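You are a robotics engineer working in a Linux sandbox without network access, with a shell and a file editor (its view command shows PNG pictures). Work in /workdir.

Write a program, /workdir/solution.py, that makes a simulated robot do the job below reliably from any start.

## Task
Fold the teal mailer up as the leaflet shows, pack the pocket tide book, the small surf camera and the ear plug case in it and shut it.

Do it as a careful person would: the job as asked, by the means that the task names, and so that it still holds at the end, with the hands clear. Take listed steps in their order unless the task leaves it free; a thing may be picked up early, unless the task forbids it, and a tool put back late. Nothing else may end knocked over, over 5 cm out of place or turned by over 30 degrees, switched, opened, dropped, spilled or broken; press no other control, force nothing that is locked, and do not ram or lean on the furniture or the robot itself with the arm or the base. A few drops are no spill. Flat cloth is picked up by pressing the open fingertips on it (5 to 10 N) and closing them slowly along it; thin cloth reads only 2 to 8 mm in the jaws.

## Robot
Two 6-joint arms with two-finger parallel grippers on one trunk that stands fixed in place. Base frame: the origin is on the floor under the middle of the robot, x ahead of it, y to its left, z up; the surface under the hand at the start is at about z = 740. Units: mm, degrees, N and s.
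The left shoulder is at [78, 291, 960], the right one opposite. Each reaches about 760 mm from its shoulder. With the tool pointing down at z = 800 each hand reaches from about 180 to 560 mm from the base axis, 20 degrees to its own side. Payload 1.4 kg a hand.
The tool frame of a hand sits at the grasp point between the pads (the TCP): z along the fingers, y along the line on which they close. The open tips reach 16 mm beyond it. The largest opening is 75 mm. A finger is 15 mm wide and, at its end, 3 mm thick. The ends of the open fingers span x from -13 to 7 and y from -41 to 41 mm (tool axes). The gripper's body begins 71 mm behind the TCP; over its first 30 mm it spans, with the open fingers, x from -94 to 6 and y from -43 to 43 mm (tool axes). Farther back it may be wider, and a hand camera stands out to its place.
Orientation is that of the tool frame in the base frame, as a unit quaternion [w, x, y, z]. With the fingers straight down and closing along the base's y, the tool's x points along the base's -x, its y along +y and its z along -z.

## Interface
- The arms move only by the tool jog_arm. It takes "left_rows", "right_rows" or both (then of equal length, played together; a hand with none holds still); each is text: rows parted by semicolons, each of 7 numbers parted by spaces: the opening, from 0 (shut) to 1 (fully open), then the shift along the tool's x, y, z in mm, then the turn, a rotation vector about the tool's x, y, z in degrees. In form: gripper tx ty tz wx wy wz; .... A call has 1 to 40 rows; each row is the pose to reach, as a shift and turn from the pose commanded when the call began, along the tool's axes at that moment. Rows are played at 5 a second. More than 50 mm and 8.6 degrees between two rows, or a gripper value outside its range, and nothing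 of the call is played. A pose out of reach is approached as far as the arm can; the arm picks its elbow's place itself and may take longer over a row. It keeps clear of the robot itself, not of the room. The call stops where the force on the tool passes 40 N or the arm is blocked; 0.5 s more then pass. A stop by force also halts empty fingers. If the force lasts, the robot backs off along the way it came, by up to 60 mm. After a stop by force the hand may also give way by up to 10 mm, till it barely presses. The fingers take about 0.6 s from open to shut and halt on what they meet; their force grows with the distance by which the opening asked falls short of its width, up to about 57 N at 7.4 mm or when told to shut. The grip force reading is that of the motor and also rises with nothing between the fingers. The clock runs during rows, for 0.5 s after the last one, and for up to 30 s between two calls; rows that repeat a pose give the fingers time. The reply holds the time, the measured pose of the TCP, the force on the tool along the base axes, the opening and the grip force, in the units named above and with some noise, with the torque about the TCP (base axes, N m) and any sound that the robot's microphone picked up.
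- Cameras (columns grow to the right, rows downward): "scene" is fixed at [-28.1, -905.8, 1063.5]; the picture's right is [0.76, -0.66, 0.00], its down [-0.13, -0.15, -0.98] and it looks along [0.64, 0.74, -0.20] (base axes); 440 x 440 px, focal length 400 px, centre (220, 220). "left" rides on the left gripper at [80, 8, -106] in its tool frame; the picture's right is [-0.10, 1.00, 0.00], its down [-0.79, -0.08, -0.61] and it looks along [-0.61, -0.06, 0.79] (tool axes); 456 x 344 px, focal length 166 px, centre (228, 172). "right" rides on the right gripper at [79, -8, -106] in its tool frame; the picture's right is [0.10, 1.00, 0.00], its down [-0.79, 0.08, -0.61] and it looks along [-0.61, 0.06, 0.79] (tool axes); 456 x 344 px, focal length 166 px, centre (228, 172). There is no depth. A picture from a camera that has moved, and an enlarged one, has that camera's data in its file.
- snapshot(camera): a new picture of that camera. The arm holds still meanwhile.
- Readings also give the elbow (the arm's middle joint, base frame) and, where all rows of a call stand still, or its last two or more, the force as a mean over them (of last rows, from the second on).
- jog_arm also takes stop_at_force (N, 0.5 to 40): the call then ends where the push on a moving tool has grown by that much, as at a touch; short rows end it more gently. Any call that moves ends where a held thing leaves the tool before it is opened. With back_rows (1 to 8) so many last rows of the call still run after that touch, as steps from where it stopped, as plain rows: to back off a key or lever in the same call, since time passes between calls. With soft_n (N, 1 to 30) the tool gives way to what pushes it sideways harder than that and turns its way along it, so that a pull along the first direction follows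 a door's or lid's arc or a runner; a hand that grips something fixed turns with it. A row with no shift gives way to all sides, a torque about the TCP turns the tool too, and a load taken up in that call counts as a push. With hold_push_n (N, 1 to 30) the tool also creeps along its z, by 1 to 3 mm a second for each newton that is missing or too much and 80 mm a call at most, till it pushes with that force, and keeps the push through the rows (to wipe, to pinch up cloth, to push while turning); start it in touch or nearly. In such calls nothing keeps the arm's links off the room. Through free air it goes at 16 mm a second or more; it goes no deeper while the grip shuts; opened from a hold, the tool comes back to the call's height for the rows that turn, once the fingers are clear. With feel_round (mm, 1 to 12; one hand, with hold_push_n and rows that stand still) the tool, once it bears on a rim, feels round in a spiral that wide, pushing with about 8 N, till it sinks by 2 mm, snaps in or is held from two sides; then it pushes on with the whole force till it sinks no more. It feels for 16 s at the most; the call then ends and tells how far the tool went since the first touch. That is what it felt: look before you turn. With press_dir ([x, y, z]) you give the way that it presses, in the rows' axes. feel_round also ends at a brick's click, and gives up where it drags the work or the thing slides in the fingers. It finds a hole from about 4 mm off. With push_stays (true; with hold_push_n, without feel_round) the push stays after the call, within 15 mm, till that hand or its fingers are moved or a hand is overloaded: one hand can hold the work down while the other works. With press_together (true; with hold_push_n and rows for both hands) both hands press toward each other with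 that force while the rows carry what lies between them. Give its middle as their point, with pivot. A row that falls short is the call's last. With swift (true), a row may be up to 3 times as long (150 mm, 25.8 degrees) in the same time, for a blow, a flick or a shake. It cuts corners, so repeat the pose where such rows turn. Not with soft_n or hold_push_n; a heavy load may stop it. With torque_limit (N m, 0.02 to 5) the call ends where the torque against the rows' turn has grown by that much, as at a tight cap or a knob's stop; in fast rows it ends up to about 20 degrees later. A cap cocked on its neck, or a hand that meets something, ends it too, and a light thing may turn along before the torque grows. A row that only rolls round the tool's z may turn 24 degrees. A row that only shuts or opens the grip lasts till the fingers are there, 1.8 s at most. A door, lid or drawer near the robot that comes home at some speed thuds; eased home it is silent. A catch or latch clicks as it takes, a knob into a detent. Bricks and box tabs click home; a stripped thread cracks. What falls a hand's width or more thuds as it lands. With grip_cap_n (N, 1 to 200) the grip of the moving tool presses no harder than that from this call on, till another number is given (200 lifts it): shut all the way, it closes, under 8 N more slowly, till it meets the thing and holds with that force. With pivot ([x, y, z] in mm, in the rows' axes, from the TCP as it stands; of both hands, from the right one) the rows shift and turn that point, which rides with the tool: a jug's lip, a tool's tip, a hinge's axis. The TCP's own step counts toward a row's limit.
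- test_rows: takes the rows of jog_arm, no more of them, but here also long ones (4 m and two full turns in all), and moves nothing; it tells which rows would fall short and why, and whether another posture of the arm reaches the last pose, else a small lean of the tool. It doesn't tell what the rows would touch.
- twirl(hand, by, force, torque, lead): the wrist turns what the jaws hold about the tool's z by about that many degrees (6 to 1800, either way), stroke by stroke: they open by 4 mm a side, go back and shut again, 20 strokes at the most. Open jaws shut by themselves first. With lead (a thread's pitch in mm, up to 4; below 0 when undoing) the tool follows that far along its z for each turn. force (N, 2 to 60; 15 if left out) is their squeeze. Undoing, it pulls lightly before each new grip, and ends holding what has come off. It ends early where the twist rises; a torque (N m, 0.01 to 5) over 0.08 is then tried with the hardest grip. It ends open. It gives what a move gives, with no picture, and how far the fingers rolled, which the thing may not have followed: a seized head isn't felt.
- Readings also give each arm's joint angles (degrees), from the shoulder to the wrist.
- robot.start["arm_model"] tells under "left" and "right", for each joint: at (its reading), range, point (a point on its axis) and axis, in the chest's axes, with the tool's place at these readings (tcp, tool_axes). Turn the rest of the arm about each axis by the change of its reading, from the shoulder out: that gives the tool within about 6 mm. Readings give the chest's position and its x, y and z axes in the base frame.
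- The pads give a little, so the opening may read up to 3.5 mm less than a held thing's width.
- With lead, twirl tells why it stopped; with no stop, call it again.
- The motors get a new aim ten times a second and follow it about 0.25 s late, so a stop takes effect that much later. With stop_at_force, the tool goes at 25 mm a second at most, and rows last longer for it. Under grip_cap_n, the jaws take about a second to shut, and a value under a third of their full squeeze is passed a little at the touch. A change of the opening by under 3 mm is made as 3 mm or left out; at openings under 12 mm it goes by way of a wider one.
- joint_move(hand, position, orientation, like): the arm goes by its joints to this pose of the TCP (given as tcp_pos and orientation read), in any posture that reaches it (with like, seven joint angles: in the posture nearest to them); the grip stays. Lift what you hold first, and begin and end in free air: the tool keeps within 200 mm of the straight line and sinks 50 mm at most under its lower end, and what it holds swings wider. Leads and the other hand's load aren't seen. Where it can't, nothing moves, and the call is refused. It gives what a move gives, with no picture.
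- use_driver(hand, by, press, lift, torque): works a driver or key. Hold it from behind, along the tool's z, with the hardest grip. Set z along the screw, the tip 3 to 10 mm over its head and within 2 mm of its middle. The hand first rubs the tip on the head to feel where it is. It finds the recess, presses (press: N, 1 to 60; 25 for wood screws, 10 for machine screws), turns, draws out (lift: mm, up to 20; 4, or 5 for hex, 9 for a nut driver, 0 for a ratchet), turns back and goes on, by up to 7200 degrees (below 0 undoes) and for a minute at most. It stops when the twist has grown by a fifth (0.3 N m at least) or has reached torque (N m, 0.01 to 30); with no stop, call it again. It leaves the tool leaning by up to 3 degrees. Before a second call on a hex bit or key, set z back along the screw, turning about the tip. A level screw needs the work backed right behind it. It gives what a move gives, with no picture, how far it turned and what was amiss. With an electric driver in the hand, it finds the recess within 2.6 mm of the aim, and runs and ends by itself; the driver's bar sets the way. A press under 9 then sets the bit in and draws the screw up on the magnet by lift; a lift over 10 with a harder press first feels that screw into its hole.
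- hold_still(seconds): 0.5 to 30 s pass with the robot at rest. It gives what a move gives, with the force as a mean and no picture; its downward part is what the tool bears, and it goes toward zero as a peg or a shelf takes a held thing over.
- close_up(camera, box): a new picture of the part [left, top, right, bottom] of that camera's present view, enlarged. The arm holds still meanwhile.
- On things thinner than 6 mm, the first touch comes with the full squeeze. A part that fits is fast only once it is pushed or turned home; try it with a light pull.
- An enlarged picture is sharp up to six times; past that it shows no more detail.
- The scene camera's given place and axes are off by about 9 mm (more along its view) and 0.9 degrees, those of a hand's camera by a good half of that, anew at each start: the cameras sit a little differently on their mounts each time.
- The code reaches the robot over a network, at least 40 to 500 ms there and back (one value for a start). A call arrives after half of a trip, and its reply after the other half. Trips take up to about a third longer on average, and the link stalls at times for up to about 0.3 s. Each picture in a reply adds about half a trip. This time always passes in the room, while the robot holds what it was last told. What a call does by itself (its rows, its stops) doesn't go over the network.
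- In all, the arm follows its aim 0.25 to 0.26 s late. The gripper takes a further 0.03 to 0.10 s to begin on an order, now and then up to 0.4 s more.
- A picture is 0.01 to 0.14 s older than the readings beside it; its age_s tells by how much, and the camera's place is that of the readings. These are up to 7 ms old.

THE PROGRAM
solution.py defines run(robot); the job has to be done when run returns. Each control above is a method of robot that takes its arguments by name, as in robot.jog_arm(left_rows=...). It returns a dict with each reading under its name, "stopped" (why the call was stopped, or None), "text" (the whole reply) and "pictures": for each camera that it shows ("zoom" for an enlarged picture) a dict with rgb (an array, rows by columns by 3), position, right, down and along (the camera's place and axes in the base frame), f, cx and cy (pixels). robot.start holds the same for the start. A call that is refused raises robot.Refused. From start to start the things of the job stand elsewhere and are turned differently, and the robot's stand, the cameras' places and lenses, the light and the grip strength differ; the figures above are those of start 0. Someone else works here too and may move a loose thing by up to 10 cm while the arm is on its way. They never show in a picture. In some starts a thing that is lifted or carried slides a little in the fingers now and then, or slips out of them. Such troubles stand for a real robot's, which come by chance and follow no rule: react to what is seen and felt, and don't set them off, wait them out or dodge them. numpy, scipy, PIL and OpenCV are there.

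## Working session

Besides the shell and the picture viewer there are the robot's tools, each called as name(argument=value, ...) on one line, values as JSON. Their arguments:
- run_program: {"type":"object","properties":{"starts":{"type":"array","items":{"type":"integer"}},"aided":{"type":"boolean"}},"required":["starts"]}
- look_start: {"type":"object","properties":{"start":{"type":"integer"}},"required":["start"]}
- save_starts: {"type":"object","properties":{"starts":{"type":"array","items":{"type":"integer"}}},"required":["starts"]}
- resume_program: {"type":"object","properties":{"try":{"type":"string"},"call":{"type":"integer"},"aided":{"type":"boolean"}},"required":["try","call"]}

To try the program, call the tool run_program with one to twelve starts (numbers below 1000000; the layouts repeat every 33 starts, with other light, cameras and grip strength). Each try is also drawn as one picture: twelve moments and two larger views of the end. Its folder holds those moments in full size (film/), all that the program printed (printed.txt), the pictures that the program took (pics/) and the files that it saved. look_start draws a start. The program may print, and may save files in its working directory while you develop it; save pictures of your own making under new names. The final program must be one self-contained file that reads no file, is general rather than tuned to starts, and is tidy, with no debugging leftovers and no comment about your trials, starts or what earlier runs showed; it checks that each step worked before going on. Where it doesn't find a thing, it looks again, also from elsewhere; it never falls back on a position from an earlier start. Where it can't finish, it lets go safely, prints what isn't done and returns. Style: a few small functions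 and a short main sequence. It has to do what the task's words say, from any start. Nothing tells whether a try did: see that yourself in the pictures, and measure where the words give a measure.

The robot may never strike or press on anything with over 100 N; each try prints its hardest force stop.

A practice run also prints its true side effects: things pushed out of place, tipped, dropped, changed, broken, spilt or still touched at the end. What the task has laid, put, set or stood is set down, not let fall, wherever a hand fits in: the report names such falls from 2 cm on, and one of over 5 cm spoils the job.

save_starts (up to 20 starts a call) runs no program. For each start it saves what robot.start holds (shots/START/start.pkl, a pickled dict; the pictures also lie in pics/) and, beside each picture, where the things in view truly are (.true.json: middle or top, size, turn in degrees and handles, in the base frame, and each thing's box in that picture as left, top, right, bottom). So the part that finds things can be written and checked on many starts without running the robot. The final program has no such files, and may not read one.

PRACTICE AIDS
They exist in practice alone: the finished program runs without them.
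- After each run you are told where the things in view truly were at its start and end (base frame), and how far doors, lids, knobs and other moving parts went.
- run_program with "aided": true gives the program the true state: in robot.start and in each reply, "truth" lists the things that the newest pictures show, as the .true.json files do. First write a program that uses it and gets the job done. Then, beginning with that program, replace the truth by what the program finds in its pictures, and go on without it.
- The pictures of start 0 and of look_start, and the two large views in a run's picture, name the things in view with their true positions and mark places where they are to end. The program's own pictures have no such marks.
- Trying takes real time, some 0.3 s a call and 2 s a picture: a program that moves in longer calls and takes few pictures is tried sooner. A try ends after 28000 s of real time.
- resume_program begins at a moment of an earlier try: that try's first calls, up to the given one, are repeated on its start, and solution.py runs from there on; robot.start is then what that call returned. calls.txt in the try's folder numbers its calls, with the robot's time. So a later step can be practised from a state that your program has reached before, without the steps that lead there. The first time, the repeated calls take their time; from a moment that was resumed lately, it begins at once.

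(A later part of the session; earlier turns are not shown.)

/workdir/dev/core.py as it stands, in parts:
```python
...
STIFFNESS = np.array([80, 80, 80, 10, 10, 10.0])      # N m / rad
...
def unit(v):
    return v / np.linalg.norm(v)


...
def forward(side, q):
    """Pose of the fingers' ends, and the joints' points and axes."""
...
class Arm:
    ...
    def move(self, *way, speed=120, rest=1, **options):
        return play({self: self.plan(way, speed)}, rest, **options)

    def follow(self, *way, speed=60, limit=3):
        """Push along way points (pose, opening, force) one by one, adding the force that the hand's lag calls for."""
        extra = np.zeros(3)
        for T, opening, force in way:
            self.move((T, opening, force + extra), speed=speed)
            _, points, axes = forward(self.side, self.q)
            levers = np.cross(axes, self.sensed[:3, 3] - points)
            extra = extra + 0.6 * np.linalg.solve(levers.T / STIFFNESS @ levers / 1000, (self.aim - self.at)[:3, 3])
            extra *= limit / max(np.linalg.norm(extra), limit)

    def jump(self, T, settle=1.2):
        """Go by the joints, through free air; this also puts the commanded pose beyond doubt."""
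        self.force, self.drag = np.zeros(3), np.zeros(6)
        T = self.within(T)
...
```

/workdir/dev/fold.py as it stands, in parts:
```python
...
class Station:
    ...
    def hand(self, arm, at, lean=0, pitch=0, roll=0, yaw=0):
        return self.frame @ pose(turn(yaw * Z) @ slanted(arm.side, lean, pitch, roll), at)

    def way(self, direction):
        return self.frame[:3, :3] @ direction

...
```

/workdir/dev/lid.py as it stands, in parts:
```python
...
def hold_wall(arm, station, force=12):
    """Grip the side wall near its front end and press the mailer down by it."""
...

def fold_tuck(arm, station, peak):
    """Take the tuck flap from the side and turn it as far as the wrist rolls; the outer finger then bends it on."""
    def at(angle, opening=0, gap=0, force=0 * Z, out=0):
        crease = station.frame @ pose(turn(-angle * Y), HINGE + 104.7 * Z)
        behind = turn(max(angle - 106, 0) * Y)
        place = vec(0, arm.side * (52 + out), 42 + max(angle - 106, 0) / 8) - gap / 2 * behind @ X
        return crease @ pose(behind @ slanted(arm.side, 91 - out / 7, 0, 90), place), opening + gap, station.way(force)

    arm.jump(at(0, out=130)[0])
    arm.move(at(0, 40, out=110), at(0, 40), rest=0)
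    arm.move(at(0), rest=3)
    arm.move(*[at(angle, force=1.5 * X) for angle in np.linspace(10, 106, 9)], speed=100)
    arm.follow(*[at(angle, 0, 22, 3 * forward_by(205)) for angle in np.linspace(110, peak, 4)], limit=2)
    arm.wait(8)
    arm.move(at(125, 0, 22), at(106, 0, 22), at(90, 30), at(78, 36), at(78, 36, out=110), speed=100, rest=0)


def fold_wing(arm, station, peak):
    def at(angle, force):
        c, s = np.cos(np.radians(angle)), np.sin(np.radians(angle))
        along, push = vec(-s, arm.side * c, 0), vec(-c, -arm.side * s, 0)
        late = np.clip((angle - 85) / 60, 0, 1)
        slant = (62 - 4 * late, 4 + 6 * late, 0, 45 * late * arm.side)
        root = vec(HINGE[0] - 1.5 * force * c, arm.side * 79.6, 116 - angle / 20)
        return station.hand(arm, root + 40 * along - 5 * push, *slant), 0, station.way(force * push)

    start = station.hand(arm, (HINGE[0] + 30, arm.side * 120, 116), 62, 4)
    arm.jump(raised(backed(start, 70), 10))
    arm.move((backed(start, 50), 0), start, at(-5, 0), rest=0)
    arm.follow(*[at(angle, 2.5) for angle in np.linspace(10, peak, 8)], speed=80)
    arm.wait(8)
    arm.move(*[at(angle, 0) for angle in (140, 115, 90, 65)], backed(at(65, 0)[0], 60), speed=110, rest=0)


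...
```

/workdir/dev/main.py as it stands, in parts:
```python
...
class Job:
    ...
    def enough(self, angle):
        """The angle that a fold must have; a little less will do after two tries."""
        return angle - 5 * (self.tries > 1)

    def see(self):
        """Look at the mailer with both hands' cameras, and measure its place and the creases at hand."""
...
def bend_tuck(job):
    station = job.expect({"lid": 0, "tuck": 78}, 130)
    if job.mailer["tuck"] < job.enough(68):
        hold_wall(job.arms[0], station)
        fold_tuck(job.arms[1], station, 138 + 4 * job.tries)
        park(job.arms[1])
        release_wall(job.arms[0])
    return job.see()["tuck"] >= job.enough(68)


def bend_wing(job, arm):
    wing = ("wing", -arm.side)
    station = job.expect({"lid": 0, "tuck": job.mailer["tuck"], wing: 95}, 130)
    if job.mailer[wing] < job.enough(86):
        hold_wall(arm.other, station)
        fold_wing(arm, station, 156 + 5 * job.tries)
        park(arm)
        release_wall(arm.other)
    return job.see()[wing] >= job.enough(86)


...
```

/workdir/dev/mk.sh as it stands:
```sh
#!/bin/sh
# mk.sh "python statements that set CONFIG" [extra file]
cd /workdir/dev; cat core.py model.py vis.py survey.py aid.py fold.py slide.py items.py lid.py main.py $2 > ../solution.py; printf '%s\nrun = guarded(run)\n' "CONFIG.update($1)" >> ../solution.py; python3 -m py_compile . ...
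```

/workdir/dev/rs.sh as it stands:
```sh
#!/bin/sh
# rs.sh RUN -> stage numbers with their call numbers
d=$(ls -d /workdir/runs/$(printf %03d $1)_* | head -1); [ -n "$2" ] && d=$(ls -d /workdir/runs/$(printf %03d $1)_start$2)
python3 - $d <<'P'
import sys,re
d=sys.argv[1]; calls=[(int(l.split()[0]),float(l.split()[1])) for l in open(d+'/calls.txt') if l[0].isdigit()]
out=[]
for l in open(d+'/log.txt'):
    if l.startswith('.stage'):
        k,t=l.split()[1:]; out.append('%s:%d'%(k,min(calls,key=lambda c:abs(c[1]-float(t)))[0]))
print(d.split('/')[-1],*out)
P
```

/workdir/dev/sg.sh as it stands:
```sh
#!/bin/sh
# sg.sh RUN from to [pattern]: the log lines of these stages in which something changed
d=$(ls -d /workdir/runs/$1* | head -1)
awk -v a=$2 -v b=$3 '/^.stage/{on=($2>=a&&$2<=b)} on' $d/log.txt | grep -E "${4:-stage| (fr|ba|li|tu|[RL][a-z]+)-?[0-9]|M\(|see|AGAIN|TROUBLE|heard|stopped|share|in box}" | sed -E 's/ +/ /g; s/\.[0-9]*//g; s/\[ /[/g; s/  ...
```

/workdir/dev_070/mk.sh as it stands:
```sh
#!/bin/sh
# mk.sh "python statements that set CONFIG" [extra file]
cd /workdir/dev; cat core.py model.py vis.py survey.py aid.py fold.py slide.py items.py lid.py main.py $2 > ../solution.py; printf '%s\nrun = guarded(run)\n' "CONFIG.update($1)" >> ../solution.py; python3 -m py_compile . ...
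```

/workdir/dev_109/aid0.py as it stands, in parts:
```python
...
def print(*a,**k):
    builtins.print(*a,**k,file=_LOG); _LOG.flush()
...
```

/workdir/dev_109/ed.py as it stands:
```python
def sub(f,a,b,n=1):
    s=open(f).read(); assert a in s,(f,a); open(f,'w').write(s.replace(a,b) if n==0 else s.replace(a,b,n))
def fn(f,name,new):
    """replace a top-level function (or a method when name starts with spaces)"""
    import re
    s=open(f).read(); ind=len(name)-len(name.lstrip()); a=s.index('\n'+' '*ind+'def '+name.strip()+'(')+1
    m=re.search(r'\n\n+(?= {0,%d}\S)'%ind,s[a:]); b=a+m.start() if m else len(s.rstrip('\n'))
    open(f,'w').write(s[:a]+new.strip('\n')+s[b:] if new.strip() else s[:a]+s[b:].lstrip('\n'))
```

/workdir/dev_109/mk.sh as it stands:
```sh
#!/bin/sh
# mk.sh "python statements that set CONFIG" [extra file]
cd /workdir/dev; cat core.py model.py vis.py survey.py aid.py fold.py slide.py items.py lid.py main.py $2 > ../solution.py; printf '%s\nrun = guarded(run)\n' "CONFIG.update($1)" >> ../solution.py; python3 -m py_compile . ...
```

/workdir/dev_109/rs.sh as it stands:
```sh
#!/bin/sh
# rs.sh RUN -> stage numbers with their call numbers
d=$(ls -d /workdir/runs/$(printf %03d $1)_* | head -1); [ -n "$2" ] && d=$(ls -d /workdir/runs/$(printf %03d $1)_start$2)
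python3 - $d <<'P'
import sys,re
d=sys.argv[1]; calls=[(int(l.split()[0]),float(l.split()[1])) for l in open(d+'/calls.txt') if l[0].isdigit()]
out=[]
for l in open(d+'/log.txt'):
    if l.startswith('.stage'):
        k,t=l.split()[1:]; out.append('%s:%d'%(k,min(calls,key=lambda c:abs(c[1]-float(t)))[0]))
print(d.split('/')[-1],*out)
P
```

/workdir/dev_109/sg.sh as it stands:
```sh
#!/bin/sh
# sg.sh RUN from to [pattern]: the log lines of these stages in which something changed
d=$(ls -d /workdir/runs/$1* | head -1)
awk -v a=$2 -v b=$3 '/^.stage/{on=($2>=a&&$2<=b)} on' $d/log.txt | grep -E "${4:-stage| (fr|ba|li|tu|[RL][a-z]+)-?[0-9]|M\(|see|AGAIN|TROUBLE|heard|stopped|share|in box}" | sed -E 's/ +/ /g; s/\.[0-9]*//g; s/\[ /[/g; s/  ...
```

```bash
cd /workdir/dev; W=150 ./sg.sh 115_start39 18 20 | head -70; echo; W=150 ./sg.sh 115_start35 18 21 | grep -v " l\[2[67]" | head -70
```

```text
stage 18 1078
t1085 l[429 189 785] e[7 -2 6] F[0 0 5] w9(8 g53) M(458 89 -93 t0)
t1086 l[422 188 778] e[0 -2 -0] F[2 -0 15] w9(8 g52) Lt88
t1089 r[492 -81 952] e[-3 -0 1] F[-4 -0 0] w67 Li92
t1093 r[500 48 949] e[0 -0 -1] F[-2 -2 0] w2 tu-2
t1099 r[466 46 905] e[6 -3 8] F[-4 -2 4] w2 li2 tu106
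t1100 r[468 47 892] e[5 -3 8] F[-2 -2 6] w22 tu111
t1101 r[469 48 884] e[3 -2 6] F[-3 -2 6] w22 li4 tu125
t1102 r[465 49 868] e[-2 -0 -1] F[-0 0 5] w22 tu139
t1103 r[468 50 843] e[-3 0 -20] F[-0 0 0] w22 li-0
t1118 r[270 -378 970] e[0 1 -4] F[1 0 -1] w36 tu62
 see (448 101 -91) err(-0 -1 0) li-1/-0 tu62/59
AGAIN folding the tuck flap
t1142 l[427 185 785] e[6 -2 6] F[1 -0 4] w9(8 g52) M(457 85 -93 t0)
t1157 r[469 43 912] e[8 -4 15] F[-3 -2 3] w0 tu110
t1158 r[472 43 903] e[8 -4 19] F[-4 -2 7] w22 tu148
t1159 r[465 43 860] e[-0 -4 -15] F[-1 -1 2] w22 li2 tu145
t1160 r[468 45 859] e[-1 -2 -9] F[-3 -2 4] w22 li0
t1173 r[458 -63 918] e[1 -1 0] F[2 2 -4] w36 li-1
t1176 r[269 -378 969] e[-0 1 -5] F[0 -1 -1] w36 tu65
t1179 l[427 188 786] e[6 0 7] F[-1 -0 1] w34 M(457 87 -92 t0) |left hand out of reach, approached as far as the arm can: row 1 (row 1: the arm can't t
 see (447 98 -90) err(0 -1 -0) li-1/-0 tu65/62
AGAIN folding the tuck flap
t1200 l[427 183 784] e[7 -1 5] F[0 0 5] w9(8 g52) M(456 83 -93 t0)
t1214 r[468 39 911] e[8 -5 13] F[-2 -2 4] w0 tu112
t1216 r[469 39 885] e[5 -5 1] F[-3 -1 4] w22 li0 tu153
t1216 r[467 41 866] e[1 -3 -8] F[-3 -1 4] w22 tu141
t1217 r[471 42 863] e[0 -1 -3] F[-3 -1 3] w22 tu146
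t1218 r[477 44 855] e[-0 -0 -4] F[-1 -0 3] w22 tu154
t1231 r[457 -65 919] e[-0 -0 1] F[1 2 -4] w36 li-1
t1234 r[270 -378 970] e[0 2 -4] F[1 0 -1] w36 tu75
 see (446 95 -90) err(0 -0 0) li-1/-1 tu75/73
stage 19 1249
t1258 l[423 180 785] e[5 -1 6] F[1 0 5] w9(8 g52) M(456 81 -92 t0)
t1266 r[490 -25 852] e[-4 -0 -2] F[5 -1 -2] w0 Rw12
t1267 r[483 -20 857] e[2 1 2] F[6 -2 -1] w0 Rw16
t1268 r[476 -14 856] e[5 -0 2] F[5 -2 0] w0 Rw26
t1269 r[471 -4 854] e[8 -2 1] F[6 -3 -1] w0 Rw42
t1270 r[454 14 846] e[-5 2 -5] F[2 -2 -2] w0 Rw94
t1271 r[459 29 851] e[-4 2 1] F[4 -1 -3] w0 Rw116
t1273 r[473 38 848] e[1 -1 -0] F[1 -0 -2] w0 Rw136
t1274 r[484 48 847] e[1 -1 -0] F[-3 -2 2] w0 li-5 Rw155
t1286 r[458 -60 877] e[-4 -1 -3] F[1 1 -2] w0 Rw92
t1289 r[274 -379 975] e[4 0 0] F[2 -0 1] w0 li-1
 see (446 93 -89) err(1 0 0) li-1/-2 tu75/73 Rw92/89
stage 20 1304
t1315 r[425 10 788] e[6 5 9] F[-0 1 6] w9(8 g52) M(455 89 -90 t0)
t1323 l[489 212 855] e[-4 -1 -0] F[8 3 -2] w0 Lw10
t1324 l[481 209 856] e[1 -0 2] F[7 2 -0] w0 Lw15
t1325 l[475 202 856] e[6 1 3] F[7 3 -1] w0 Lw26
t1326 l[466 192 853] e[4 2 0] F[4 4 0] w0 Rt87 Ri94 Lw70
t1327 l[451 172 848] e[-8 -3 -3] F[3 3 -2] w0 Lw105
t1329 l[460 159 847] e[-2 -1 -2] F[4 2 -3] w0 Lw123
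t1330 l[472 149 849] e[0 1 -0] F[3 2 -3] w0 Lw140
t1331 l[485 140 849] e[2 1 1] F[4 0 -2] w0 M(457 88 -91 t0) li-4 Lw164
t1340 l[485 139 849] e[2 0 1] F[0 1 -2] w0 Lw162
t1344 l[460 249 880] e[-0 1 -0] F[-6 -2 1] w0 Lw96
t1346 l[268 377 974] e[-1 -2 -1] F[2 0 0] w0 li-1
 see (447 99 -89) err(-0 -1 -0) li-1/-2 tu75/73 Lw96/96

stage 18 1115
t1130 r[493 53 949] e[0 -1 -1] F[-1 -2 -0] w2 li2 tu-2
t1137 r[454 52 902] e[1 -2 4] F[-2 -3 2] w2 tu103
t1138 r[458 52 889] e[2 -2 5] F[-4 -2 5] w22 li4 tu106
t1139 r[461 53 882] e[3 -1 5] F[-4 -1 6] w22 tu119
t1140 r[462 53 871] e[1 -0 1] F[-3 -1 5] w22 tu134
t1141 r[462 55 858] e[-2 0 -6] F[-3 -0 4] w22 li2 tu144
t1153 r[449 -54 918] e[-1 0 1] F[2 2 -3] w36 li-1
t1156 r[269 -377 969] e[-0 2 -5] F[1 0 -1] w36 tu68
 see (441 106 -89) err(-1 -1 -1) li-1/0 tu69/66
AGAIN folding the tuck flap
t1181 l[417 189 783] e[6 -2 4] F[0 0 4] w9(8 g52) M(436 102 -89 t0)
t1195 r[462 48 908] e[7 -4 10] F[-2 -2 3] w0 tu110
t1196 r[463 48 887] e[6 -4 3] F[-4 -2 5] w22 li1 tu151
t1197 r[458 52 863] e[-1 -0 -13] F[-4 -1 4] w22 tu137
t1198 r[461 53 862] e[-2 0 -5] F[-2 0 3] w22 tu139
t1199 r[467 53 859] e[-1 0 -2] F[-4 0 4] w22 li-1 tu146
t1214 r[269 -377 969] e[-0 2 -5] F[-0 0 -1] w36 tu87
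 see (441 103 -89) err(-2 -0 0) li-1/0 tu87/85
stage 19 1229
t1238 l[415 187 783] e[6 -2 4] F[2 -0 3] w9(8 g52) M(435 100 -89 t0)
t1246 r[487 -15 852] e[-3 0 -3] F[6 0 -1] w0 Rw12
t1247 r[477 -13 856] e[1 0 2] F[7 -1 -2] w0 Rw20
t1248 r[470 -4 856] e[5 0 2] F[7 -1 -0] w0 Rw32
t1249 r[460 6 851] e[2 -0 -0] F[6 -1 -2] w0 Rw64
t1250 r[450 22 849] e[-5 2 -1] F[3 -1 -1] w0 Rw94
t1252 r[458 35 850] e[-0 -0 0] F[-2 -1 -1] w0 Rw114
t1253 r[468 47 851] e[2 -0 2] F[2 0 -2] w0 Rw134
t1254 r[481 53 847] e[3 -4 -0] F[-4 -4 1] w0 li-5 Rw148
t1263 r[481 54 848] e[3 -3 -0] F[-4 -2 2] w0 M(437 102 -88 t1)
t1267 r[458 -51 880] e[-0 -0 -0] F[2 1 -2] w0 Rw88
t1269 r[273 -378 973] e[3 1 -1] F[2 2 0] w0 li-1
 see (441 102 -88) err(-1 -0 1) li-1/-0 tu87/85 Rw88/82
AGAIN folding the lid's right wing
t1295 l[413 187 784] e[5 -1 5] F[1 -0 4] w9(8 g52) M(436 100 -87 t0)
t1307 r[467 20 853] e[9 -2 2] F[3 -0 -2] w0 Rw90
t1308 r[470 33 851] e[8 -3 1] F[3 0 -1] w0 Rw115
t1310 r[476 45 850] e[6 -5 1] F[1 0 -1] w0 Rw139
t1311 r[484 54 844] e[2 -5 -3] F[-4 -3 2] w0 li-5 Rw154
t1324 r[463 -52 878] e[0 -1 -2] F[-5 1 -1] w0 Rw92
t1326 r[273 -379 974] e[3 1 -0] F[1 1 -1] w0 li-1
 see (442 102 -87) err(-1 -1 0) li-1/-0 tu87/85 Rw92/91
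stage 20 1342
t1352 r[423 18 788] e[5 5 9] F[-1 -1 6] w9(8 g53) M(435 107 -87 t0)
t1360 l[480 224 855] e[-3 -0 0] F[0 -1 0] w0 Lw10
t1361 l[473 219 856] e[3 -0 1] F[3 0 -1] w0 Lw13
t1362 l[466 212 856] e[7 1 2] F[6 4 -0] w0 Lw31
t1363 l[447 197 850] e[-4 -1 -2] F[2 3 -1] w0 Lw83
t1364 l[445 182 848] e[-5 -1 -2] F[2 4 -2] w0 Lw103
t1366 l[455 169 850] e[0 -0 0] F[2 3 -1] w0 Lw123
t1368 l[466 157 852] e[2 0 2] F[0 1 -2] w0 li-4 Lw140
t1369 l[478 151 850] e[2 2 2] F[1 0 -1] w0 Lw159
t1381 l[448 255 879] e[-0 -0 -1] F[-5 -5 0] w0 Lw94
 see (441 107 -87) err(-0 -1 -0) li-1/-1 tu87/85 Lw94/93
stage 21 1401
t1418 l[475 123 887] e[-0 0 -2] F[-6 2 -0] w41 li2 tu125
t1419 l[457 122 880] e[-4 0 -1] F[7 -1 2] w41 li13 tu123
t1421 l[442 121 869] e[-1 -0 -3] F[5 -0 1] w41 li26
t1422 l[431 120 858] e[2 -0 -0] F[4 -1 2] w41 li36
t1424 r[420 -29 856] e[-1 0 -1] F[1 2 -2] w0 fr90 ba91
t1426 l[417 120 841] e[-2 0 -2] F[4 -2 2] w41 M(432 107 -86 t0) li52 tu121
t1427 l[408 120 820] e[-4 0 -7] F[0 -0 4] w41 li68 tu118
t1434 r[424 57 830] e[-1 -2 -6] F[3 1 2] w0 li73
t1435 l[405 121 826] e[1 -1 2] F[2 -1 -1] w50 tu109
t1438 l[357 144 892] e[1 0 1] F[2 -0 0] w50 tu102
t1440 r[420 57 804] e[1 -2 -0] F[-1 -2 14] w0 li91 tu89
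 see (436 109 -87) err(1 -1 1) li91/121 tu89/94
```

```bash
cd /workdir/dev; cat > t34.py <<'E'
import glob,re,sys
for d in sorted(sum((glob.glob('/workdir/runs/%s_*'%n) for n in sys.argv[1:]),[])):
    st=0; out=[]; tu=li=0; end=[]; n=0
    for l in open(d+'/log.txt'):
        if l.startswith('.stage'): st=int(l.split()[1]); continue
        m=re.search(r' tu(-?\d+)',l) if l.startswith('.t') else None
        if m: tu=int(m[1])
        m=re.search(r' li(-?\d+)',l) if l.startswith('.t') else None
        if m: li=int(m[1])
        if st==18 and n==0:
            m=re.match(r'.t\d+ r\[(.*?)\] e\[(.*?)\] F.*? w(\d+)',l)
            if m and (m[3]=='22' or (m[3] in '0123' and tu>90 and not out)): e=[round(float(v)) for v in m[2].split()]; out.append('(%d,%d)%d/%d'%(e[0],e[2],tu,li))
        if st==18 and l.startswith(' see'): n+=1; end.append(re.search(r'tu\S+',l)[0])
        if st==21 and l.startswith(' see'): end.append(' '.join(l.split()[-2:]))
    print(d.split('/')[-1][:13].replace('start',''),*out[:6],'->',*end[:4])
E
python3 t34.py 109 111 115
```

```text
109_13 (1,3)104/3 (3,4)108/3 (1,4)118/3 (1,4)130/3 (0,0)142/3 (0,0)142/3 -> tu85/83 li91/107 tu88/86
109_23 (1,4)102/4 (4,6)106/4 (3,8)116/4 (2,4)132/4 (-3,-9)146/2 (-2,-10)146/2 -> tu87/85 li91/116 tu89/82
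109_24 (7,3)105/1 (4,3)109/1 (2,4)116/3 (3,4)128/3 (-1,0)138/3 (-1,-1)138/3 -> tu83/81 li91/107 tu88/86
109_25 (1,3)102/3 (2,4)106/3 (0,5)115/3 (1,5)128/3 (-1,1)141/3 (-1,1)141/3 -> tu84/82 li91/104 tu88/89
109_26 (7,4)106/0 (4,5)106/0 (2,6)116/2 (2,6)128/2 (-4,-5)142/2 (-4,-7)142/2 -> tu86/83 li74/75 tu101/97 li91/107 tu88/89
109_27 (7,4)106/2 (2,2)106/2 (2,4)117/4 (1,4)127/4 (-3,-6)142/4 (-3,-8)142/2 -> tu85/83 li91/106 tu88/85
109_28 (-1,8)101/5 (5,8)110/2 (3,7)122/4 (0,2)136/4 (-1,-7)148/1 (-2,-8)148/1 -> tu72/69 li77/78 tu100/89 li90/107 tu90/79
109_8 (0,-2)101/5 (0,-1)106/5 (1,2)112/5 (1,3)122/5 (1,5)131/5 (1,5)131/5 -> tu78/76 tu78/76 li91/107 tu88/87
111_29 (0,4)102/3 (3,3)108/3 (0,1)121/3 (2,2)130/3 (0,0)139/3 (0,0)139/3 -> tu84/81 li91/103 tu88/86
111_30 ->
111_31 (4,4)103/1 (3,4)106/1 (2,6)114/1 (2,5)128/3 (-1,2)140/3 (-1,2)140/3 -> tu84/81 li91/132 tu88/97
111_32 (2,2)103/4 (4,4)106/2 (2,6)113/2 (0,6)123/4 (-3,0)138/4 (-2,0)138/4 -> tu83/80 li91/107 tu88/81
111_66 (2,4)103/4 (4,5)106/4 (3,7)114/4 (1,7)126/4 (-3,-4)143/2 (-3,-7)145/2 -> tu86/84 li91/107 tu88/89
111_67 ->
111_69 -> tu1/4 tu1/4 tu1/4 tu1/4
111_71 (6,1)104/2 (2,2)106/2 (3,4)115/3 (1,2)128/3 (-1,-1)138/3 (0,-1)138/3 -> tu82/80 li91/107 tu88/82
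115_104 (8,2)104/3 (5,5)104/3 (1,3)115/5 (1,3)127/5 (-1,2)136/5 (0,1)136/4 -> tu82/80 li91/106 tu88/88
115_35 (2,5)103/2 (2,6)106/4 (4,6)119/4 (2,1)134/4 (-2,-6)144/2 (-3,-17)144/2 -> tu69/66 tu87/85 li91/121 tu89/94
115_37 (4,4)104/2 (2,5)108/2 (1,5)118/4 (2,6)129/4 (-1,0)140/4 (-1,0)140/4 -> tu84/83 li91/108 tu88/89
115_39 (6,8)106/2 (5,8)111/2 (4,7)125/4 (-2,-2)139/4 (-4,-21)139/0 (-3,-22)139/0 -> tu62/59 tu65/62 tu75/73 li75/76 tu101/95
115_40 (9,3)107/0 (2,1)110/2 (2,5)115/2 (2,5)127/2 (0,6)136/2 (1,6)136/2 -> tu82/79 li91/107 tu88/86
115_42 (8,9)104/2 (6,9)108/5 (4,8)120/6 (1,2)135/6 (-4,-7)145/4 (-4,-17)145/1 -> tu70/67 tu88/86 li90/105 tu89/76
115_62 (7,3)105/0 (4,3)109/1 (3,3)119/3 (2,4)128/3 (-1,2)136/3 (0,1)136/3 -> tu82/79 li91/105 tu88/82
115_63 (5,6)104/2 (2,5)106/2 (1,7)114/2 (-1,-2)143/4 (-1,-2)143/4 -> tu85/83 li91/106 tu88/88
```

```bash
cd /workdir/dev; W=130 ./sg.sh 115_start62 19 19 | head -24; echo; W=130 ./sg.sh 115_start37 7 7 | head -30; echo;  W=130 ./sg.sh 115_start37 10 10 "see|AGAIN|fe[0-9]" | head; ./rs.sh 115 39;  ./rs.sh 115 62
```

```text
stage 19 1180
t1190 l[436 180 786] e[7 -2 7] F[0 0 4] w9(8 g57) M(442 118 -86 t0)
t1196 r[517 -23 851] e[-3 -0 -4] F[9 2 -2] w0 Rw1
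t1198 r[502 -23 853] e[-3 0 -2] F[5 -0 -0] w0 Rw11
t1199 r[495 -21 856] e[2 -0 2] F[5 1 -1] w0 Rw14
t1200 r[489 -13 857] e[8 -0 4] F[9 0 -2] w0 M(440 117 -87 t0) Rw21
t1202 r[492 7 858] e[20 -6 7] F[8 -2 1] w0 li11 Rw11
t1204 r[494 15 857] e[19 -12 6] F[6 -6 0] w0 Rw30
t1206 r[505 24 860] e[22 -16 11] F[6 -7 1] w0 M(444 121 -84 t2) li9 Rw52
t1207 r[518 32 863] e[24 -18 15] F[1 -8 2] w0 M(448 125 -82 t3) li4 Rw66
t1219 r[472 -60 876] e[-1 -2 -3] F[7 0 -2] w0 M(438 120 -88 t0) ba91 Rw37
t1222 r[272 -378 973] e[2 1 -1] F[2 0 -0] w0 li2 tu76
t1229 l[402 133 1002] e[0 1 -5] F[1 -1 -1] w34 tu74
 see (452 91 -91) err(1 1 0) li0/3 tu74/71 Rw37/35
AGAIN folding the lid's right wing
t1248 l[434 177 785] e[7 -2 6] F[-1 0 5] w9(8 g57) M(437 115 -87 t0)
t1255 r[510 -27 851] e[-4 -0 -4] F[9 1 -2] w0 Rt89
t1257 r[483 -22 854] e[-3 2 0] F[4 0 -2] w0 Rw40
t1258 r[478 -15 854] e[3 0 1] F[5 -2 -1] w0 Rw53
t1259 r[477 -5 854] e[9 -2 2] F[5 -1 -0] w0 Rw69
t1261 r[470 10 850] e[3 -1 -1] F[3 -1 -3] w0 Rw99
t1262 r[474 26 852] e[3 -0 2] F[3 1 -2] w0 M(439 116 -86 t1) li-2 Rw122
t1264 r[484 38 852] e[4 -1 3] F[0 -0 -1] w0 li-3 Rw141
t1265 r[498 46 853] e[5 -1 5] F[-3 -3 2] w0 li-6 Rw164

stage 7 461
t470 l[431 41 752] e[-1 0 -1] F[-1 0 2] w0 ba84
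t483 r[518 -23 777] e[4 -13 -13] F[-1 -6 -1] w0 M(482 36 9 t0) fr67 ba82
t486 r[520 2 747] e[11 -22 -30] F[-2 -8 2] w0 M(483 47 15 t0) fr55
t490 l[391 11 859] e[0 -0 -0] F[1 -0 -2] w0 M(471 73 17 t5) fr44
t492 r[506 26 747] e[-2 -5 -18] F[-2 -3 5] w0 M(471 75 17 t4) ba81
t505 r[525 -102 826] e[1 0 0] F[1 1 -2] w0 M(470 72 16 t0) fr41 li-0
 see (468 72 16) err(-1 -1 -0) fr41/42 ba80/79
AGAIN raising the front wall
t545 r[506 33 786] e[-1 -2 -4] F[6 -4 -2] w0 fr98
t548 r[497 64 779] e[-1 -6 1] F[2 -5 6] w0 fr138 Rfe-6 Lfe-6
t549 r[497 64 777] e[-0 -6 -1] F[2 -4 8] w0 Rfe-10 Lfe-10
t552 l[384 36 858] e[0 -0 -1] F[0 0 -2] w0 M(469 75 17 t0) fr142
t554 r[495 79 775] e[-0 1 12] F[-2 -4 9] w0 M(468 87 19 t0) Rfe-12 Lfe-12
t568 r[532 -54 822] e[-1 -1 -3] F[6 1 -2] w0 M(465 92 20 t0) fr85 Rfe-1 Lfe-1
 see (463 92 20) err(-0 -1 -1) fr85/85 ba79/79

t751 r[409 10 766] e[-4 -1 -3] F[1 -1 -2] w0 fr88 Rfe81
t753 r[392 47 761] e[-7 2 -2] F[2 -1 2] w0 fr77 Rfe153
t761 r[391 47 760] e[-8 2 -3] F[2 -1 1] w0 Rfe155
t762 r[411 25 764] e[-1 -0 -2] F[-0 1 -2] w0 Rfe111
t764 r[394 -53 794] e[-2 -0 -2] F[3 2 -5] w0 Rfe92
 see (433 104 -90) err(1 -1 -0) Rfe92/-2 Rbe90/89 fr85/84 ba87/87
AGAIN folding the right ears
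t868 r[391 45 759] e[-9 0 -4] F[2 -1 1] w0 fr79 Rfe158
t877 r[413 24 765] e[-0 -1 -2] F[1 1 -4] w0 Rfe109
t879 r[396 -54 796] e[-1 0 -0] F[3 1 -3] w0 Rfe95
115_start39 1:102 2:121 3:138 4:138 5:193 6:222 7:255 8:284 9:302 10:359 11:414 12:444 13:472 14:508 15:545 16:580 17:615 18:652 19:745 20:778 21:813
115_start62 1:102 2:121 3:141 4:158 5:212 6:241 7:274 8:303 9:321 10:378 11:433 12:463 13:491 14:527 15:563 16:598 17:633 18:670 19:701 20:767 21:802
```

```bash
cd /workdir/dev; python3 - <<'E'
from ed import *
sub('lid.py','def fold_tuck(arm, station, peak):','def fold_tuck(arm, station, start, peak):')
sub('lid.py','''    arm.jump(at(0, out=130)[0])
    arm.move(at(0, 40, out=110), at(0, 40), rest=0)
    arm.move(at(0), rest=3)
    arm.move(*[at(angle, force=1.5 * X) for angle in np.linspace(10, 106, 9)], speed=100)''','''    arm.jump(at(start, out=130)[0])
    arm.move(at(start, 40, out=110), at(start, 40), rest=0)
    arm.move(at(start), rest=3)
    arm.move(*[at(angle, force=1.5 * X) for angle in np.linspace(start + 10, 106, 9)], speed=100)''')
sub('lid.py','arm.follow(*[at(angle, 2.5) for angle in np.linspace(10, peak, 8)], speed=80)','arm.follow(*[at(angle, 3.5) for angle in (10, 25, 38, 52)], *[at(angle, 2.5) for angle in np.linspace(72, peak, 5)], speed=80)')
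sub('main.py','''    if job.mailer["tuck"] < job.enough(68):
        hold_wall(job.arms[0], station)
        fold_tuck(job.arms[1], station, 138 + 4 * job.tries)''','''    if job.mailer["tuck"] < job.enough(57):
        hold_wall(job.arms[0], station)
        fold_tuck(job.arms[1], station, job.mailer["tuck"], 133)''')
sub('main.py','job.see()["tuck"] >= job.enough(68)','job.see()["tuck"] >= job.enough(57)')
E
./mk.sh 'resume=("115_start39",18)'
```

```text
(no output)
```

resume_program(try="115_start39", call=652, aided=true)

```text
start 39: the program ran to its end; ended at 1454 s after 213 calls; force stops 0; side effects: none; picture: runs/116_start39/film.png
truly, at the start (base frame, mm): teal mailer middle [321.0, 35.0, 741.0], turned -76.0 degrees; pocket tide book middle [402.0, 311.0, 748.0], turned -6.0 degrees; teal mailer inside top [325.0, 36.0, 743.0], turned -76.0 degrees; small surf camera middle [285.0, -328.0, 752.0], turned -20.0 degrees; ear plug case middle [293.0, 347.0, 749.0], turned 110.0 degrees; teal mailer front wall middle [238.0, 15.0, 741.0], turned to 0.0 degrees (shut 90.0, open 0.0); teal mailer right front ear middle [265.0, -93.0, 741.0], turned to -0.0 degrees (shut 90.0, open 0.0); teal mailer right outer wall middle [350.0, -84.0, 741.0], turned to -0.0 degrees (shut 90.0, open 0.0); teal mailer left wall top middle [284.0, 188.0, 741.0], turned to 0.0 degrees (shut 90.0, open 0.0); teal mailer left outer wall middle [292.0, 154.0, 741.0], turned to -0.0 degrees (shut 90.0, open 0.0); teal mailer left inner wall middle [276.0, 221.0, 741.0], turned to 0.0 degrees (shut 90.0, open 0.0); teal mailer right wall top middle [358.0, -118.0, 741.0], turned to 0.0 degrees (shut 90.0, open 0.0); teal mailer left front ear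 middle [213.0, 123.0, 741.0], turned to -0.0 degrees (shut 90.0, open 0.0); teal mailer left back ear middle [377.0, 163.0, 741.0], turned to 0.0 degrees (shut 90.0, open 0.0); teal mailer right inner wall middle [366.0, -152.0, 741.0], turned to 0.0 degrees (shut 90.0, open 0.0); teal mailer back wall middle [404.0, 55.0, 741.0], turned to -0.0 degrees (shut 90.0, open 0.0)
truly, at the end (base frame, mm): teal mailer middle [460.0, 95.0, 741.0], turned -92.0 degrees; pocket tide book middle [462.0, 78.0, 751.0], turned 2.0 degrees; teal mailer inside top [464.0, 94.0, 743.0], turned -92.0 degrees; small surf camera middle [438.0, 132.0, 755.0], turned -88.0 degrees; ear plug case middle [482.0, 127.0, 752.0], turned 12.0 degrees; teal mailer left wall top middle [464.0, 182.0, 805.0], turned to 88.5 degrees (shut 90.0, open 0.0); teal mailer left front ear middle [433.0, 183.0, 772.0], turned to 89.5 degrees (shut 90.0, open 0.0); teal mailer left outer wall middle [464.0, 186.0, 773.0], turned to 89.6 degrees (shut 90.0, open 0.0); teal mailer left inner wall middle [463.0, 178.0, 774.0], turned to 90.9 degrees (shut 90.0, open 0.0); teal mailer left lid wing middle [464.0, 172.0, 780.0], turned to 95.5 degrees (shut 90.0, open 0.0); teal mailer left back ear middle [493.0, 181.0, 771.0], turned to 89.5 degrees (shut 90.0, open 0.0); teal mailer front wall middle [406.0, 97.0, 773.0], turned to 89.2 degrees (shut 90.0, open 0.0); teal mailer tuck flap middle [409.0, 97.0, 773.0], turned to 89.0 degrees (shut 90.0, open 0.0); teal mailer lid middle [460.0, 95.0, 803.0], turned to 90.6 degrees (shut 90.0, open 0.0); teal mailer back wall middle [513.0, 93.0, 773.0], turned to 91.1 degrees (shut 90.0, open 0.0); leaflet middle [674.0, -301.0, 873.0], turned -93.0 degrees
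truly, parts that move: teal mailer front wall turns from 90 (shut) to 0 (open) degrees: 0 at the start, 0 to 142.2 on the way, 89.2 at the end; teal mailer right front ear turns from 90 (shut) to 0 (open) degrees: -0 at the start, -12 to 149.7 on the way, 89.5 at the end; teal mailer right outer wall turns from 90 (shut) to 0 (open) degrees: -0 at the start, -0 to 90.4 on the way, 89.6 at the end; teal mailer left wall top turns from 90 (shut) to 0 (open) degrees: 0 at the start, -0.2 to 98.7 on the way, 88.5 at the end; teal mailer left outer wall turns from 90 (shut) to 0 (open) degrees: -0 at the start, -0 to 90.5 on the way, 89.6 at the end; teal mailer left inner wall turns from 90 (shut) to 0 (open) degrees: 0 at the start, -0.1 to 108.9 on the way, 90.9 at the end; teal mailer right wall top turns from 90 (shut) to 0 (open) degrees: 0 at the start, -0.1 to 98.5 on the way, 85.9 at the end; teal mailer left front ear turns from 90 (shut) to 0 (open) degrees: -0 at the start, -12 to 156.1 on the way, 89.5 at the end
```

```bash
cd /workdir/dev; W=130 ./sg.sh 116_start39 18 21 | head -80
```

```text
stage 18 1078
t1085 l[429 189 785] e[6 -2 6] F[0 1 5] w9(8 g52) M(458 88 -93 t0) Lt88 Li92
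t1093 r[501 48 950] e[0 -0 -1] F[-2 -2 1] w2 tu-2
t1099 r[465 46 905] e[5 -3 8] F[-3 -2 4] w2 li2 tu106
t1100 r[469 47 890] e[5 -3 6] F[-2 -2 6] w22 tu115
t1101 r[468 48 885] e[3 -2 7] F[-3 -1 6] w22 li4 tu123
t1102 r[468 49 877] e[1 -1 4] F[-2 -1 6] w22 tu134
t1103 r[467 50 860] e[-2 -0 -7] F[-0 -0 2] w22 tu146
t1115 r[456 -60 919] e[1 -0 2] F[2 2 -5] w36 li-1
t1118 r[269 -377 970] e[-0 2 -5] F[1 1 -2] w36 tu87
 see (448 100 -91) err(-0 -0 0) li-1/-1 tu87/86
stage 19 1133
t1142 l[427 186 786] e[5 -2 7] F[-1 0 7] w9(8 g52) M(458 85 -94 t0)
t1150 r[484 -19 851] e[-7 1 -3] F[6 0 -2] w0 Rw14
t1151 r[480 -16 856] e[-1 2 1] F[6 -2 -1] w0 Rw16
t1152 r[476 -13 856] e[2 1 2] F[6 -0 0] w0 Rw22
t1153 r[471 -9 855] e[3 -0 2] F[6 -2 -1] w0 Rw34
t1154 r[472 -1 853] e[10 -4 1] F[5 -3 -1] w0 Rw44
t1155 r[476 7 853] e[16 -9 1] F[7 -4 -0] w0 Rw53
t1157 r[487 18 860] e[23 -12 10] F[4 -6 1] w0 li9 Rw32
t1158 r[496 28 864] e[24 -16 15] F[5 -6 1] w0 M(463 89 -90 t2) Rw54
t1160 r[507 35 865] e[23 -17 17] F[-1 -8 3] w0 M(467 93 -88 t2) li4 Rw66
t1172 r[459 -53 879] e[-0 0 -1] F[3 1 -1] w0 M(458 90 -94 t0) ba91 li2 Rw37
t1181 l[393 137 1002] e[0 0 -5] F[-1 -1 -2] w34 li-1 tu81
 see (448 100 -91) err(0 -0 -0) li-1/2 tu81/79 Rw37/35
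AGAIN folding the lid's right wing
t1199 l[428 187 785] e[5 -1 6] F[1 0 4] w9(8 g52) M(458 86 -93 t0)
t1207 r[472 -15 849] e[-19 5 -6] F[8 -0 -2] w0 Rw39
t1210 r[471 -8 855] e[3 0 1] F[4 -1 -2] w0 Rw47
t1211 r[473 -0 854] e[11 -3 2] F[4 -1 -2] w0 Rw53
t1212 r[476 9 851] e[16 -8 0] F[4 -2 -1] w0 Rw67
t1214 r[485 16 851] e[21 -16 1] F[4 -5 -1] w0 Rw71
t1216 r[496 26 854] e[22 -20 5] F[6 -5 -2] w0 M(462 90 -90 t2) Rw60
t1217 r[507 35 855] e[20 -20 7] F[-1 -8 4] w0 M(467 94 -88 t3) li2 Rw69
t1229 r[459 -54 879] e[0 0 -1] F[4 1 -2] w0 M(459 92 -92 t0) Rw39
t1239 l[394 138 999] e[1 1 -8] F[0 -0 -2] w34 li-0 tu78
 see (449 103 -90) err(1 -1 -0) li-0/2 tu78/75 Rw39/36
AGAIN folding the lid's right wing
t1257 l[428 187 785] e[6 -1 6] F[-0 0 4] w9(8 g52) M(459 88 -92 t0)
t1267 r[476 -10 857] e[-1 2 2] F[7 -0 -1] w0 Rw42
t1268 r[473 -5 855] e[2 1 1] F[8 -0 -3] w0 Rw50
t1269 r[477 1 854] e[11 -3 2] F[3 -1 -1] w0 Rw54
t1270 r[478 12 852] e[15 -8 1] F[3 -1 -2] w0 Rw72
t1272 r[469 36 850] e[1 -0 0] F[3 -1 -2] w0 Rw119
t1274 r[481 49 851] e[3 -1 2] F[1 -1 -3] w0 li-3 Rw143
t1275 r[495 58 851] e[3 -0 3] F[-5 -4 2] w0 li-6 Rw170
t1287 r[463 -53 880] e[-0 -1 -0] F[5 2 -2] w0 ba89 Rw101
t1289 r[273 -379 974] e[3 0 -0] F[2 1 0] w0 li-1
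 see (450 99 -90) err(-0 -0 0) li-1/-2 tu78/77 Rw101/100
stage 20 1304
t1315 r[425 17 789] e[4 6 10] F[1 0 6] w9(8 g52) M(460 95 -92 t0)
t1323 l[490 217 857] e[-6 -1 1] F[7 2 0] w0 Lw13
t1324 l[487 215 855] e[0 -1 0] F[8 2 -1] w0 Lw15
t1325 l[482 213 857] e[3 -0 3] F[8 2 -0] w0 Lw23
t1326 l[475 206 854] e[2 -0 0] F[8 5 -2] w0 Lw46
t1327 l[467 197 850] e[1 1 -1] F[4 5 -1] w0 Lw78
t1328 l[461 181 847] e[-2 -0 -3] F[3 4 -2] w0 Lw103
t1330 l[467 166 850] e[-0 -0 0] F[2 2 -2] w0 Lw124
t1331 l[477 154 850] e[1 0 1] F[2 1 -2] w0 li-3 Lw142
t1332 l[488 146 849] e[1 2 1] F[1 1 -4] w0 Lw163
t1345 l[465 253 879] e[-0 0 -1] F[-5 -2 -0] w0 Lw96
t1347 l[268 378 974] e[-1 -1 -0] F[2 -0 0] w0 li-1
 see (451 105 -91) err(-0 -0 1) li-1/-1 tu78/77 Lw96/95
stage 21 1365
t1382 l[483 119 892] e[-4 0 2] F[-9 2 -0] w41 li6 tu115
t1383 l[464 118 886] e[-9 -1 3] F[2 0 3] w44 li15 tu112
t1385 l[447 118 872] e[-8 -1 -0] F[3 -1 2] w41 li30 tu115
t1386 l[433 119 856] e[-6 -0 -2] F[3 -2 2] w41 li44
t1389 r[422 -30 858] e[-1 0 -0] F[3 2 -3] w0 Ri93
t1390 l[424 119 839] e[-6 -0 -4] F[3 -1 1] w41 li57
t1392 l[419 120 822] e[-4 0 -5] F[0 -1 5] w41 fr90 li68
t1394 r[467 -44 920] e[-0 1 5] F[-5 1 0] w0 ba91
t1399 r[431 57 831] e[-2 -2 -5] F[7 0 3] w0 li74
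t1400 l[418 121 828] e[2 -1 2] F[2 -2 -3] w50 tu109
t1402 l[370 147 894] e[0 -0 1] F[2 -1 -1] w50 tu101
t1405 r[425 58 815] e[-0 -1 10] F[-1 -4 15] w0 li84 tu95
t1425 r[430 56 806] e[3 -3 1] F[-1 -3 13] w0 li91 tu89
 see (450 106 -90) err(1 1 -0) li91/106 tu89/89
```

```bash
cd /workdir/dev; python3 - <<'E'
from ed import *
sub('core.py','''        for T, opening, force in way:
            self.move((T, opening, force + extra), speed=speed)
            _, points, axes = forward(self.side, self.q)
            levers = np.cross(axes, self.sensed[:3, 3] - points)
            extra = extra + 0.6 * np.linalg.solve(levers.T / STIFFNESS @ levers / 1000, (self.aim - self.at)[:3, 3])
            extra *= limit / max(np.linalg.norm(extra), limit)
''','''        for T, opening, force in way:
            for _ in range(pushes):
                self.move((T, opening, force + extra), speed=speed)
                _, points, axes = forward(self.side, self.q)
                levers, lag = np.cross(axes, self.sensed[:3, 3] - points), (self.aim - self.at)[:3, 3]
                extra = extra + 0.6 * np.linalg.solve(levers.T / STIFFNESS @ levers / 1000, lag)
                extra *= limit / max(np.linalg.norm(extra), limit)
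                if lag @ unit(force) < 6:
                    break
''')
sub('core.py','speed=60, limit=3):','speed=60, limit=3, pushes=1):')
sub('lid.py','''        return station.hand(arm, root + 40 * along - 5 * push, *slant), 0, station.way(force * push)''','''        radius = np.interp(angle, (10, 40, 75, 110), (40, 45, 45, 40))
        return station.hand(arm, root + radius * along - 5 * push, *slant), 0, station.way(force * (push + 0.3 * max(c, 0) * Z))''')
sub('lid.py','arm.follow(*[at(angle, 3.5) for angle in (10, 25, 38, 52)], *[at(angle, 2.5) for angle in np.linspace(72, peak, 5)], speed=80)','arm.follow(*[at(angle, 3) for angle in (10, 30, 48, 64, 80, *np.linspace(100, peak, 4))], speed=80, limit=5, pushes=3)')
sub('main.py','156 + 5 * job.tries)','156 + 5 * (job.mailer[wing] > 70))')
E
./mk.sh 'resume=("116_start39",19),until="shutting"'; ./rs.sh 116; head -3 ../runs/116_start39/calls.txt
```

```text
116_start39 18:652 19:683 20:785 21:821
1 1.2 s joint_move
2 2.3 s hold_still
3 3.8 s joint_move
```

resume_program(try="116_start39", call=683, aided=true)

```text
start 39: the program ran to its end; ended at 1248 s after 70 calls; force stops 0; side effects: none; picture: runs/117_start39/film.png
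truly, at the start (base frame, mm): teal mailer middle [321.0, 35.0, 741.0], turned -76.0 degrees; pocket tide book middle [402.0, 311.0, 748.0], turned -6.0 degrees; teal mailer inside top [325.0, 36.0, 743.0], turned -76.0 degrees; small surf camera middle [285.0, -328.0, 752.0], turned -20.0 degrees; ear plug case middle [293.0, 347.0, 749.0], turned 110.0 degrees; teal mailer front wall middle [238.0, 15.0, 741.0], turned to 0.0 degrees (shut 90.0, open 0.0); teal mailer right front ear middle [265.0, -93.0, 741.0], turned to -0.0 degrees (shut 90.0, open 0.0); teal mailer right outer wall middle [350.0, -84.0, 741.0], turned to -0.0 degrees (shut 90.0, open 0.0); teal mailer left wall top middle [284.0, 188.0, 741.0], turned to 0.0 degrees (shut 90.0, open 0.0); teal mailer left outer wall middle [292.0, 154.0, 741.0], turned to -0.0 degrees (shut 90.0, open 0.0); teal mailer left inner wall middle [276.0, 221.0, 741.0], turned to 0.0 degrees (shut 90.0, open 0.0); teal mailer right wall top middle [358.0, -118.0, 741.0], turned to 0.0 degrees (shut 90.0, open 0.0); teal mailer left front ear middle [213.0, 123.0, 741.0], turned to -0.0 degrees (shut 90.0, open 0.0); teal mailer left back ear middle [377.0, 163.0, 741.0], turned to 0.0 degrees (shut 90.0, open 0.0); teal mailer right inner wall middle [366.0, -152.0, 741.0], turned to 0.0 degrees (shut 90.0, open 0.0); teal mailer back wall middle [404.0, 55.0, 741.0], turned to -0.0 degrees (shut 90.0, open 0.0)
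truly, at the end (base frame, mm): teal mailer middle [460.0, 93.0, 741.0], turned -93.0 degrees; pocket tide book middle [459.0, 52.0, 751.0], turned -2.0 degrees; teal mailer inside top [464.0, 92.0, 743.0], turned -93.0 degrees; small surf camera middle [438.0, 118.0, 755.0], turned -93.0 degrees; ear plug case middle [483.0, 115.0, 752.0], turned 8.0 degrees; teal mailer left wall top middle [465.0, 180.0, 805.0], turned to 87.9 degrees (shut 90.0, open 0.0); teal mailer left lid wing middle [498.0, 168.0, 858.0], turned to 94.8 degrees (shut 90.0, open 0.0); teal mailer left outer wall middle [465.0, 184.0, 773.0], turned to 89.6 degrees (shut 90.0, open 0.0); teal mailer left inner wall middle [465.0, 176.0, 774.0], turned to 91.5 degrees (shut 90.0, open 0.0); teal mailer tuck flap middle [490.0, 91.0, 911.0], turned to 87.1 degrees (shut 90.0, open 0.0); teal mailer front wall middle [406.0, 96.0, 773.0], turned to 89.0 degrees (shut 90.0, open 0.0); teal mailer lid middle [517.0, 89.0, 857.0], turned to -0.9 degrees (shut 90.0, open 0.0); teal mailer back wall middle [514.0, 89.0, 773.0], turned to 89.1 degrees (shut 90.0, open 0.0); teal mailer right lid wing middle [489.0, 11.0, 858.0], turned to 89.7 degrees (shut 90.0, open 0.0); leaflet middle [674.0, -301.0, 873.0], turned -93.0 degrees; teal mailer right wall top middle [455.0, 5.0, 805.0], turned to 86.3 degrees (shut 90.0, open 0.0)
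truly, parts that move: teal mailer front wall turns from 90 (shut) to 0 (open) degrees: 0 at the start, 0 to 89.4 on the way, 89 at the end; teal mailer right front ear turns from 90 (shut) to 0 (open) degrees: -0 at the start, -0 to -0 on the way, -0 at the end; teal mailer right outer wall turns from 90 (shut) to 0 (open) degrees: -0 at the start, -0 to 89.8 on the way, 89.6 at the end; teal mailer left wall top turns from 90 (shut) to 0 (open) degrees: 0 at the start, 0 to 89.1 on the way, 87.9 at the end; teal mailer left outer wall turns from 90 (shut) to 0 (open) degrees: -0 at the start, -0 to 89.7 on the way, 89.6 at the end; teal mailer left inner wall turns from 90 (shut) to 0 (open) degrees: 0 at the start, 0 to 92.7 on the way, 91.5 at the end; teal mailer right wall top turns from 90 (shut) to 0 (open) degrees: 0 at the start, 0 to 86.9 on the way, 86.3 at the end; teal mailer left front ear turns from 90 (shut) to 0 (open) degrees: -0 at the start, -0 to -0 on the way, -0 at the end
```

```bash
cd /workdir/dev; W=130 ./sg.sh 117_start39 19 20 | head -60
```

```text
stage 19 1133
t1140 l[427 185 785] e[5 -2 6] F[2 -1 5] w9(8 g52) M(457 86 -93 t0)
t1148 r[487 -18 855] e[-4 2 0] F[6 -0 -1] w0 li5 Rw12
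t1149 r[478 -17 858] e[0 3 3] F[6 0 -2] w0 li8 Rw20
t1150 r[466 -14 854] e[0 0 1] F[6 -1 -0] w0 Rw37
t1151 r[460 -5 852] e[0 -0 -0] F[4 -2 -2] w0 ba91 li6 Rw55
t1152 r[458 6 852] e[1 -0 0] F[3 -2 -0] w0 li3 Rw75
t1154 r[459 21 848] e[0 -0 -2] F[1 -1 -2] w0 li1 Rw98
t1155 r[466 33 848] e[1 -1 -1] F[1 -1 0] w0 li-1 Rw119
t1157 r[476 44 850] e[3 -1 1] F[3 1 -2] w0 ba89 li-3 Rw139
t1158 r[488 48 849] e[4 -5 1] F[-6 -3 2] w0 li-6 Rw152
t1170 r[454 -55 879] e[-0 1 -1] F[2 1 -2] w0 li-1 Rw90
 see (448 98 -90) err(-1 -0 -0) li-1/-2 tu87/86 Rw90/87
stage 20 1188
t1198 r[424 16 789] e[5 6 10] F[1 1 6] w9(9 g52) M(458 94 -92 t0)
t1205 l[490 215 858] e[-6 -2 3] F[12 4 -2] w0 ba91 li8 Lw11
t1206 l[484 216 857] e[2 -0 3] F[7 2 -2] w0 Lw18
t1207 l[471 211 852] e[1 0 -1] F[5 5 -2] w0 Lw45
t1208 l[461 198 850] e[-1 -2 -2] F[4 5 -2] w0 li3 Rt87 Lw75
t1209 l[458 187 851] e[-0 -2 -0] F[4 4 -1] w0 li1 Ri94 Lw92
t1211 l[463 176 849] e[1 1 -2] F[3 4 -2] w0 li-0 Lw107
t1212 l[471 164 852] e[3 2 2] F[3 3 -2] w0 li-2 Lw124
t1214 l[479 153 851] e[4 2 2] F[0 1 -2] w0 M(460 93 -93 t1) Lw142
t1215 l[490 145 852] e[4 2 3] F[1 1 -2] w0 li-4 Lw162
t1224 l[490 144 852] e[4 2 4] F[1 -0 -2] w0 Lw160
t1227 l[461 254 878] e[0 0 -2] F[-8 -4 0] w0 ba88 li-1 Lw95
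 see (450 104 -91) err(0 -1 -0) li-1/-2 tu87/86 Lw95/94
```

```bash
cd /workdir/dev; sed -i 's/job.mailer\["tuck"\], 133)/job.mailer["tuck"], 130)/' main.py; ./mk.sh 'resume=("115_start62",18)'; sed -i 's/job.mailer\["tuck"\], 130)/job.mailer["tuck"], 118)/' ../solution.py
```

```text
(no output)
```

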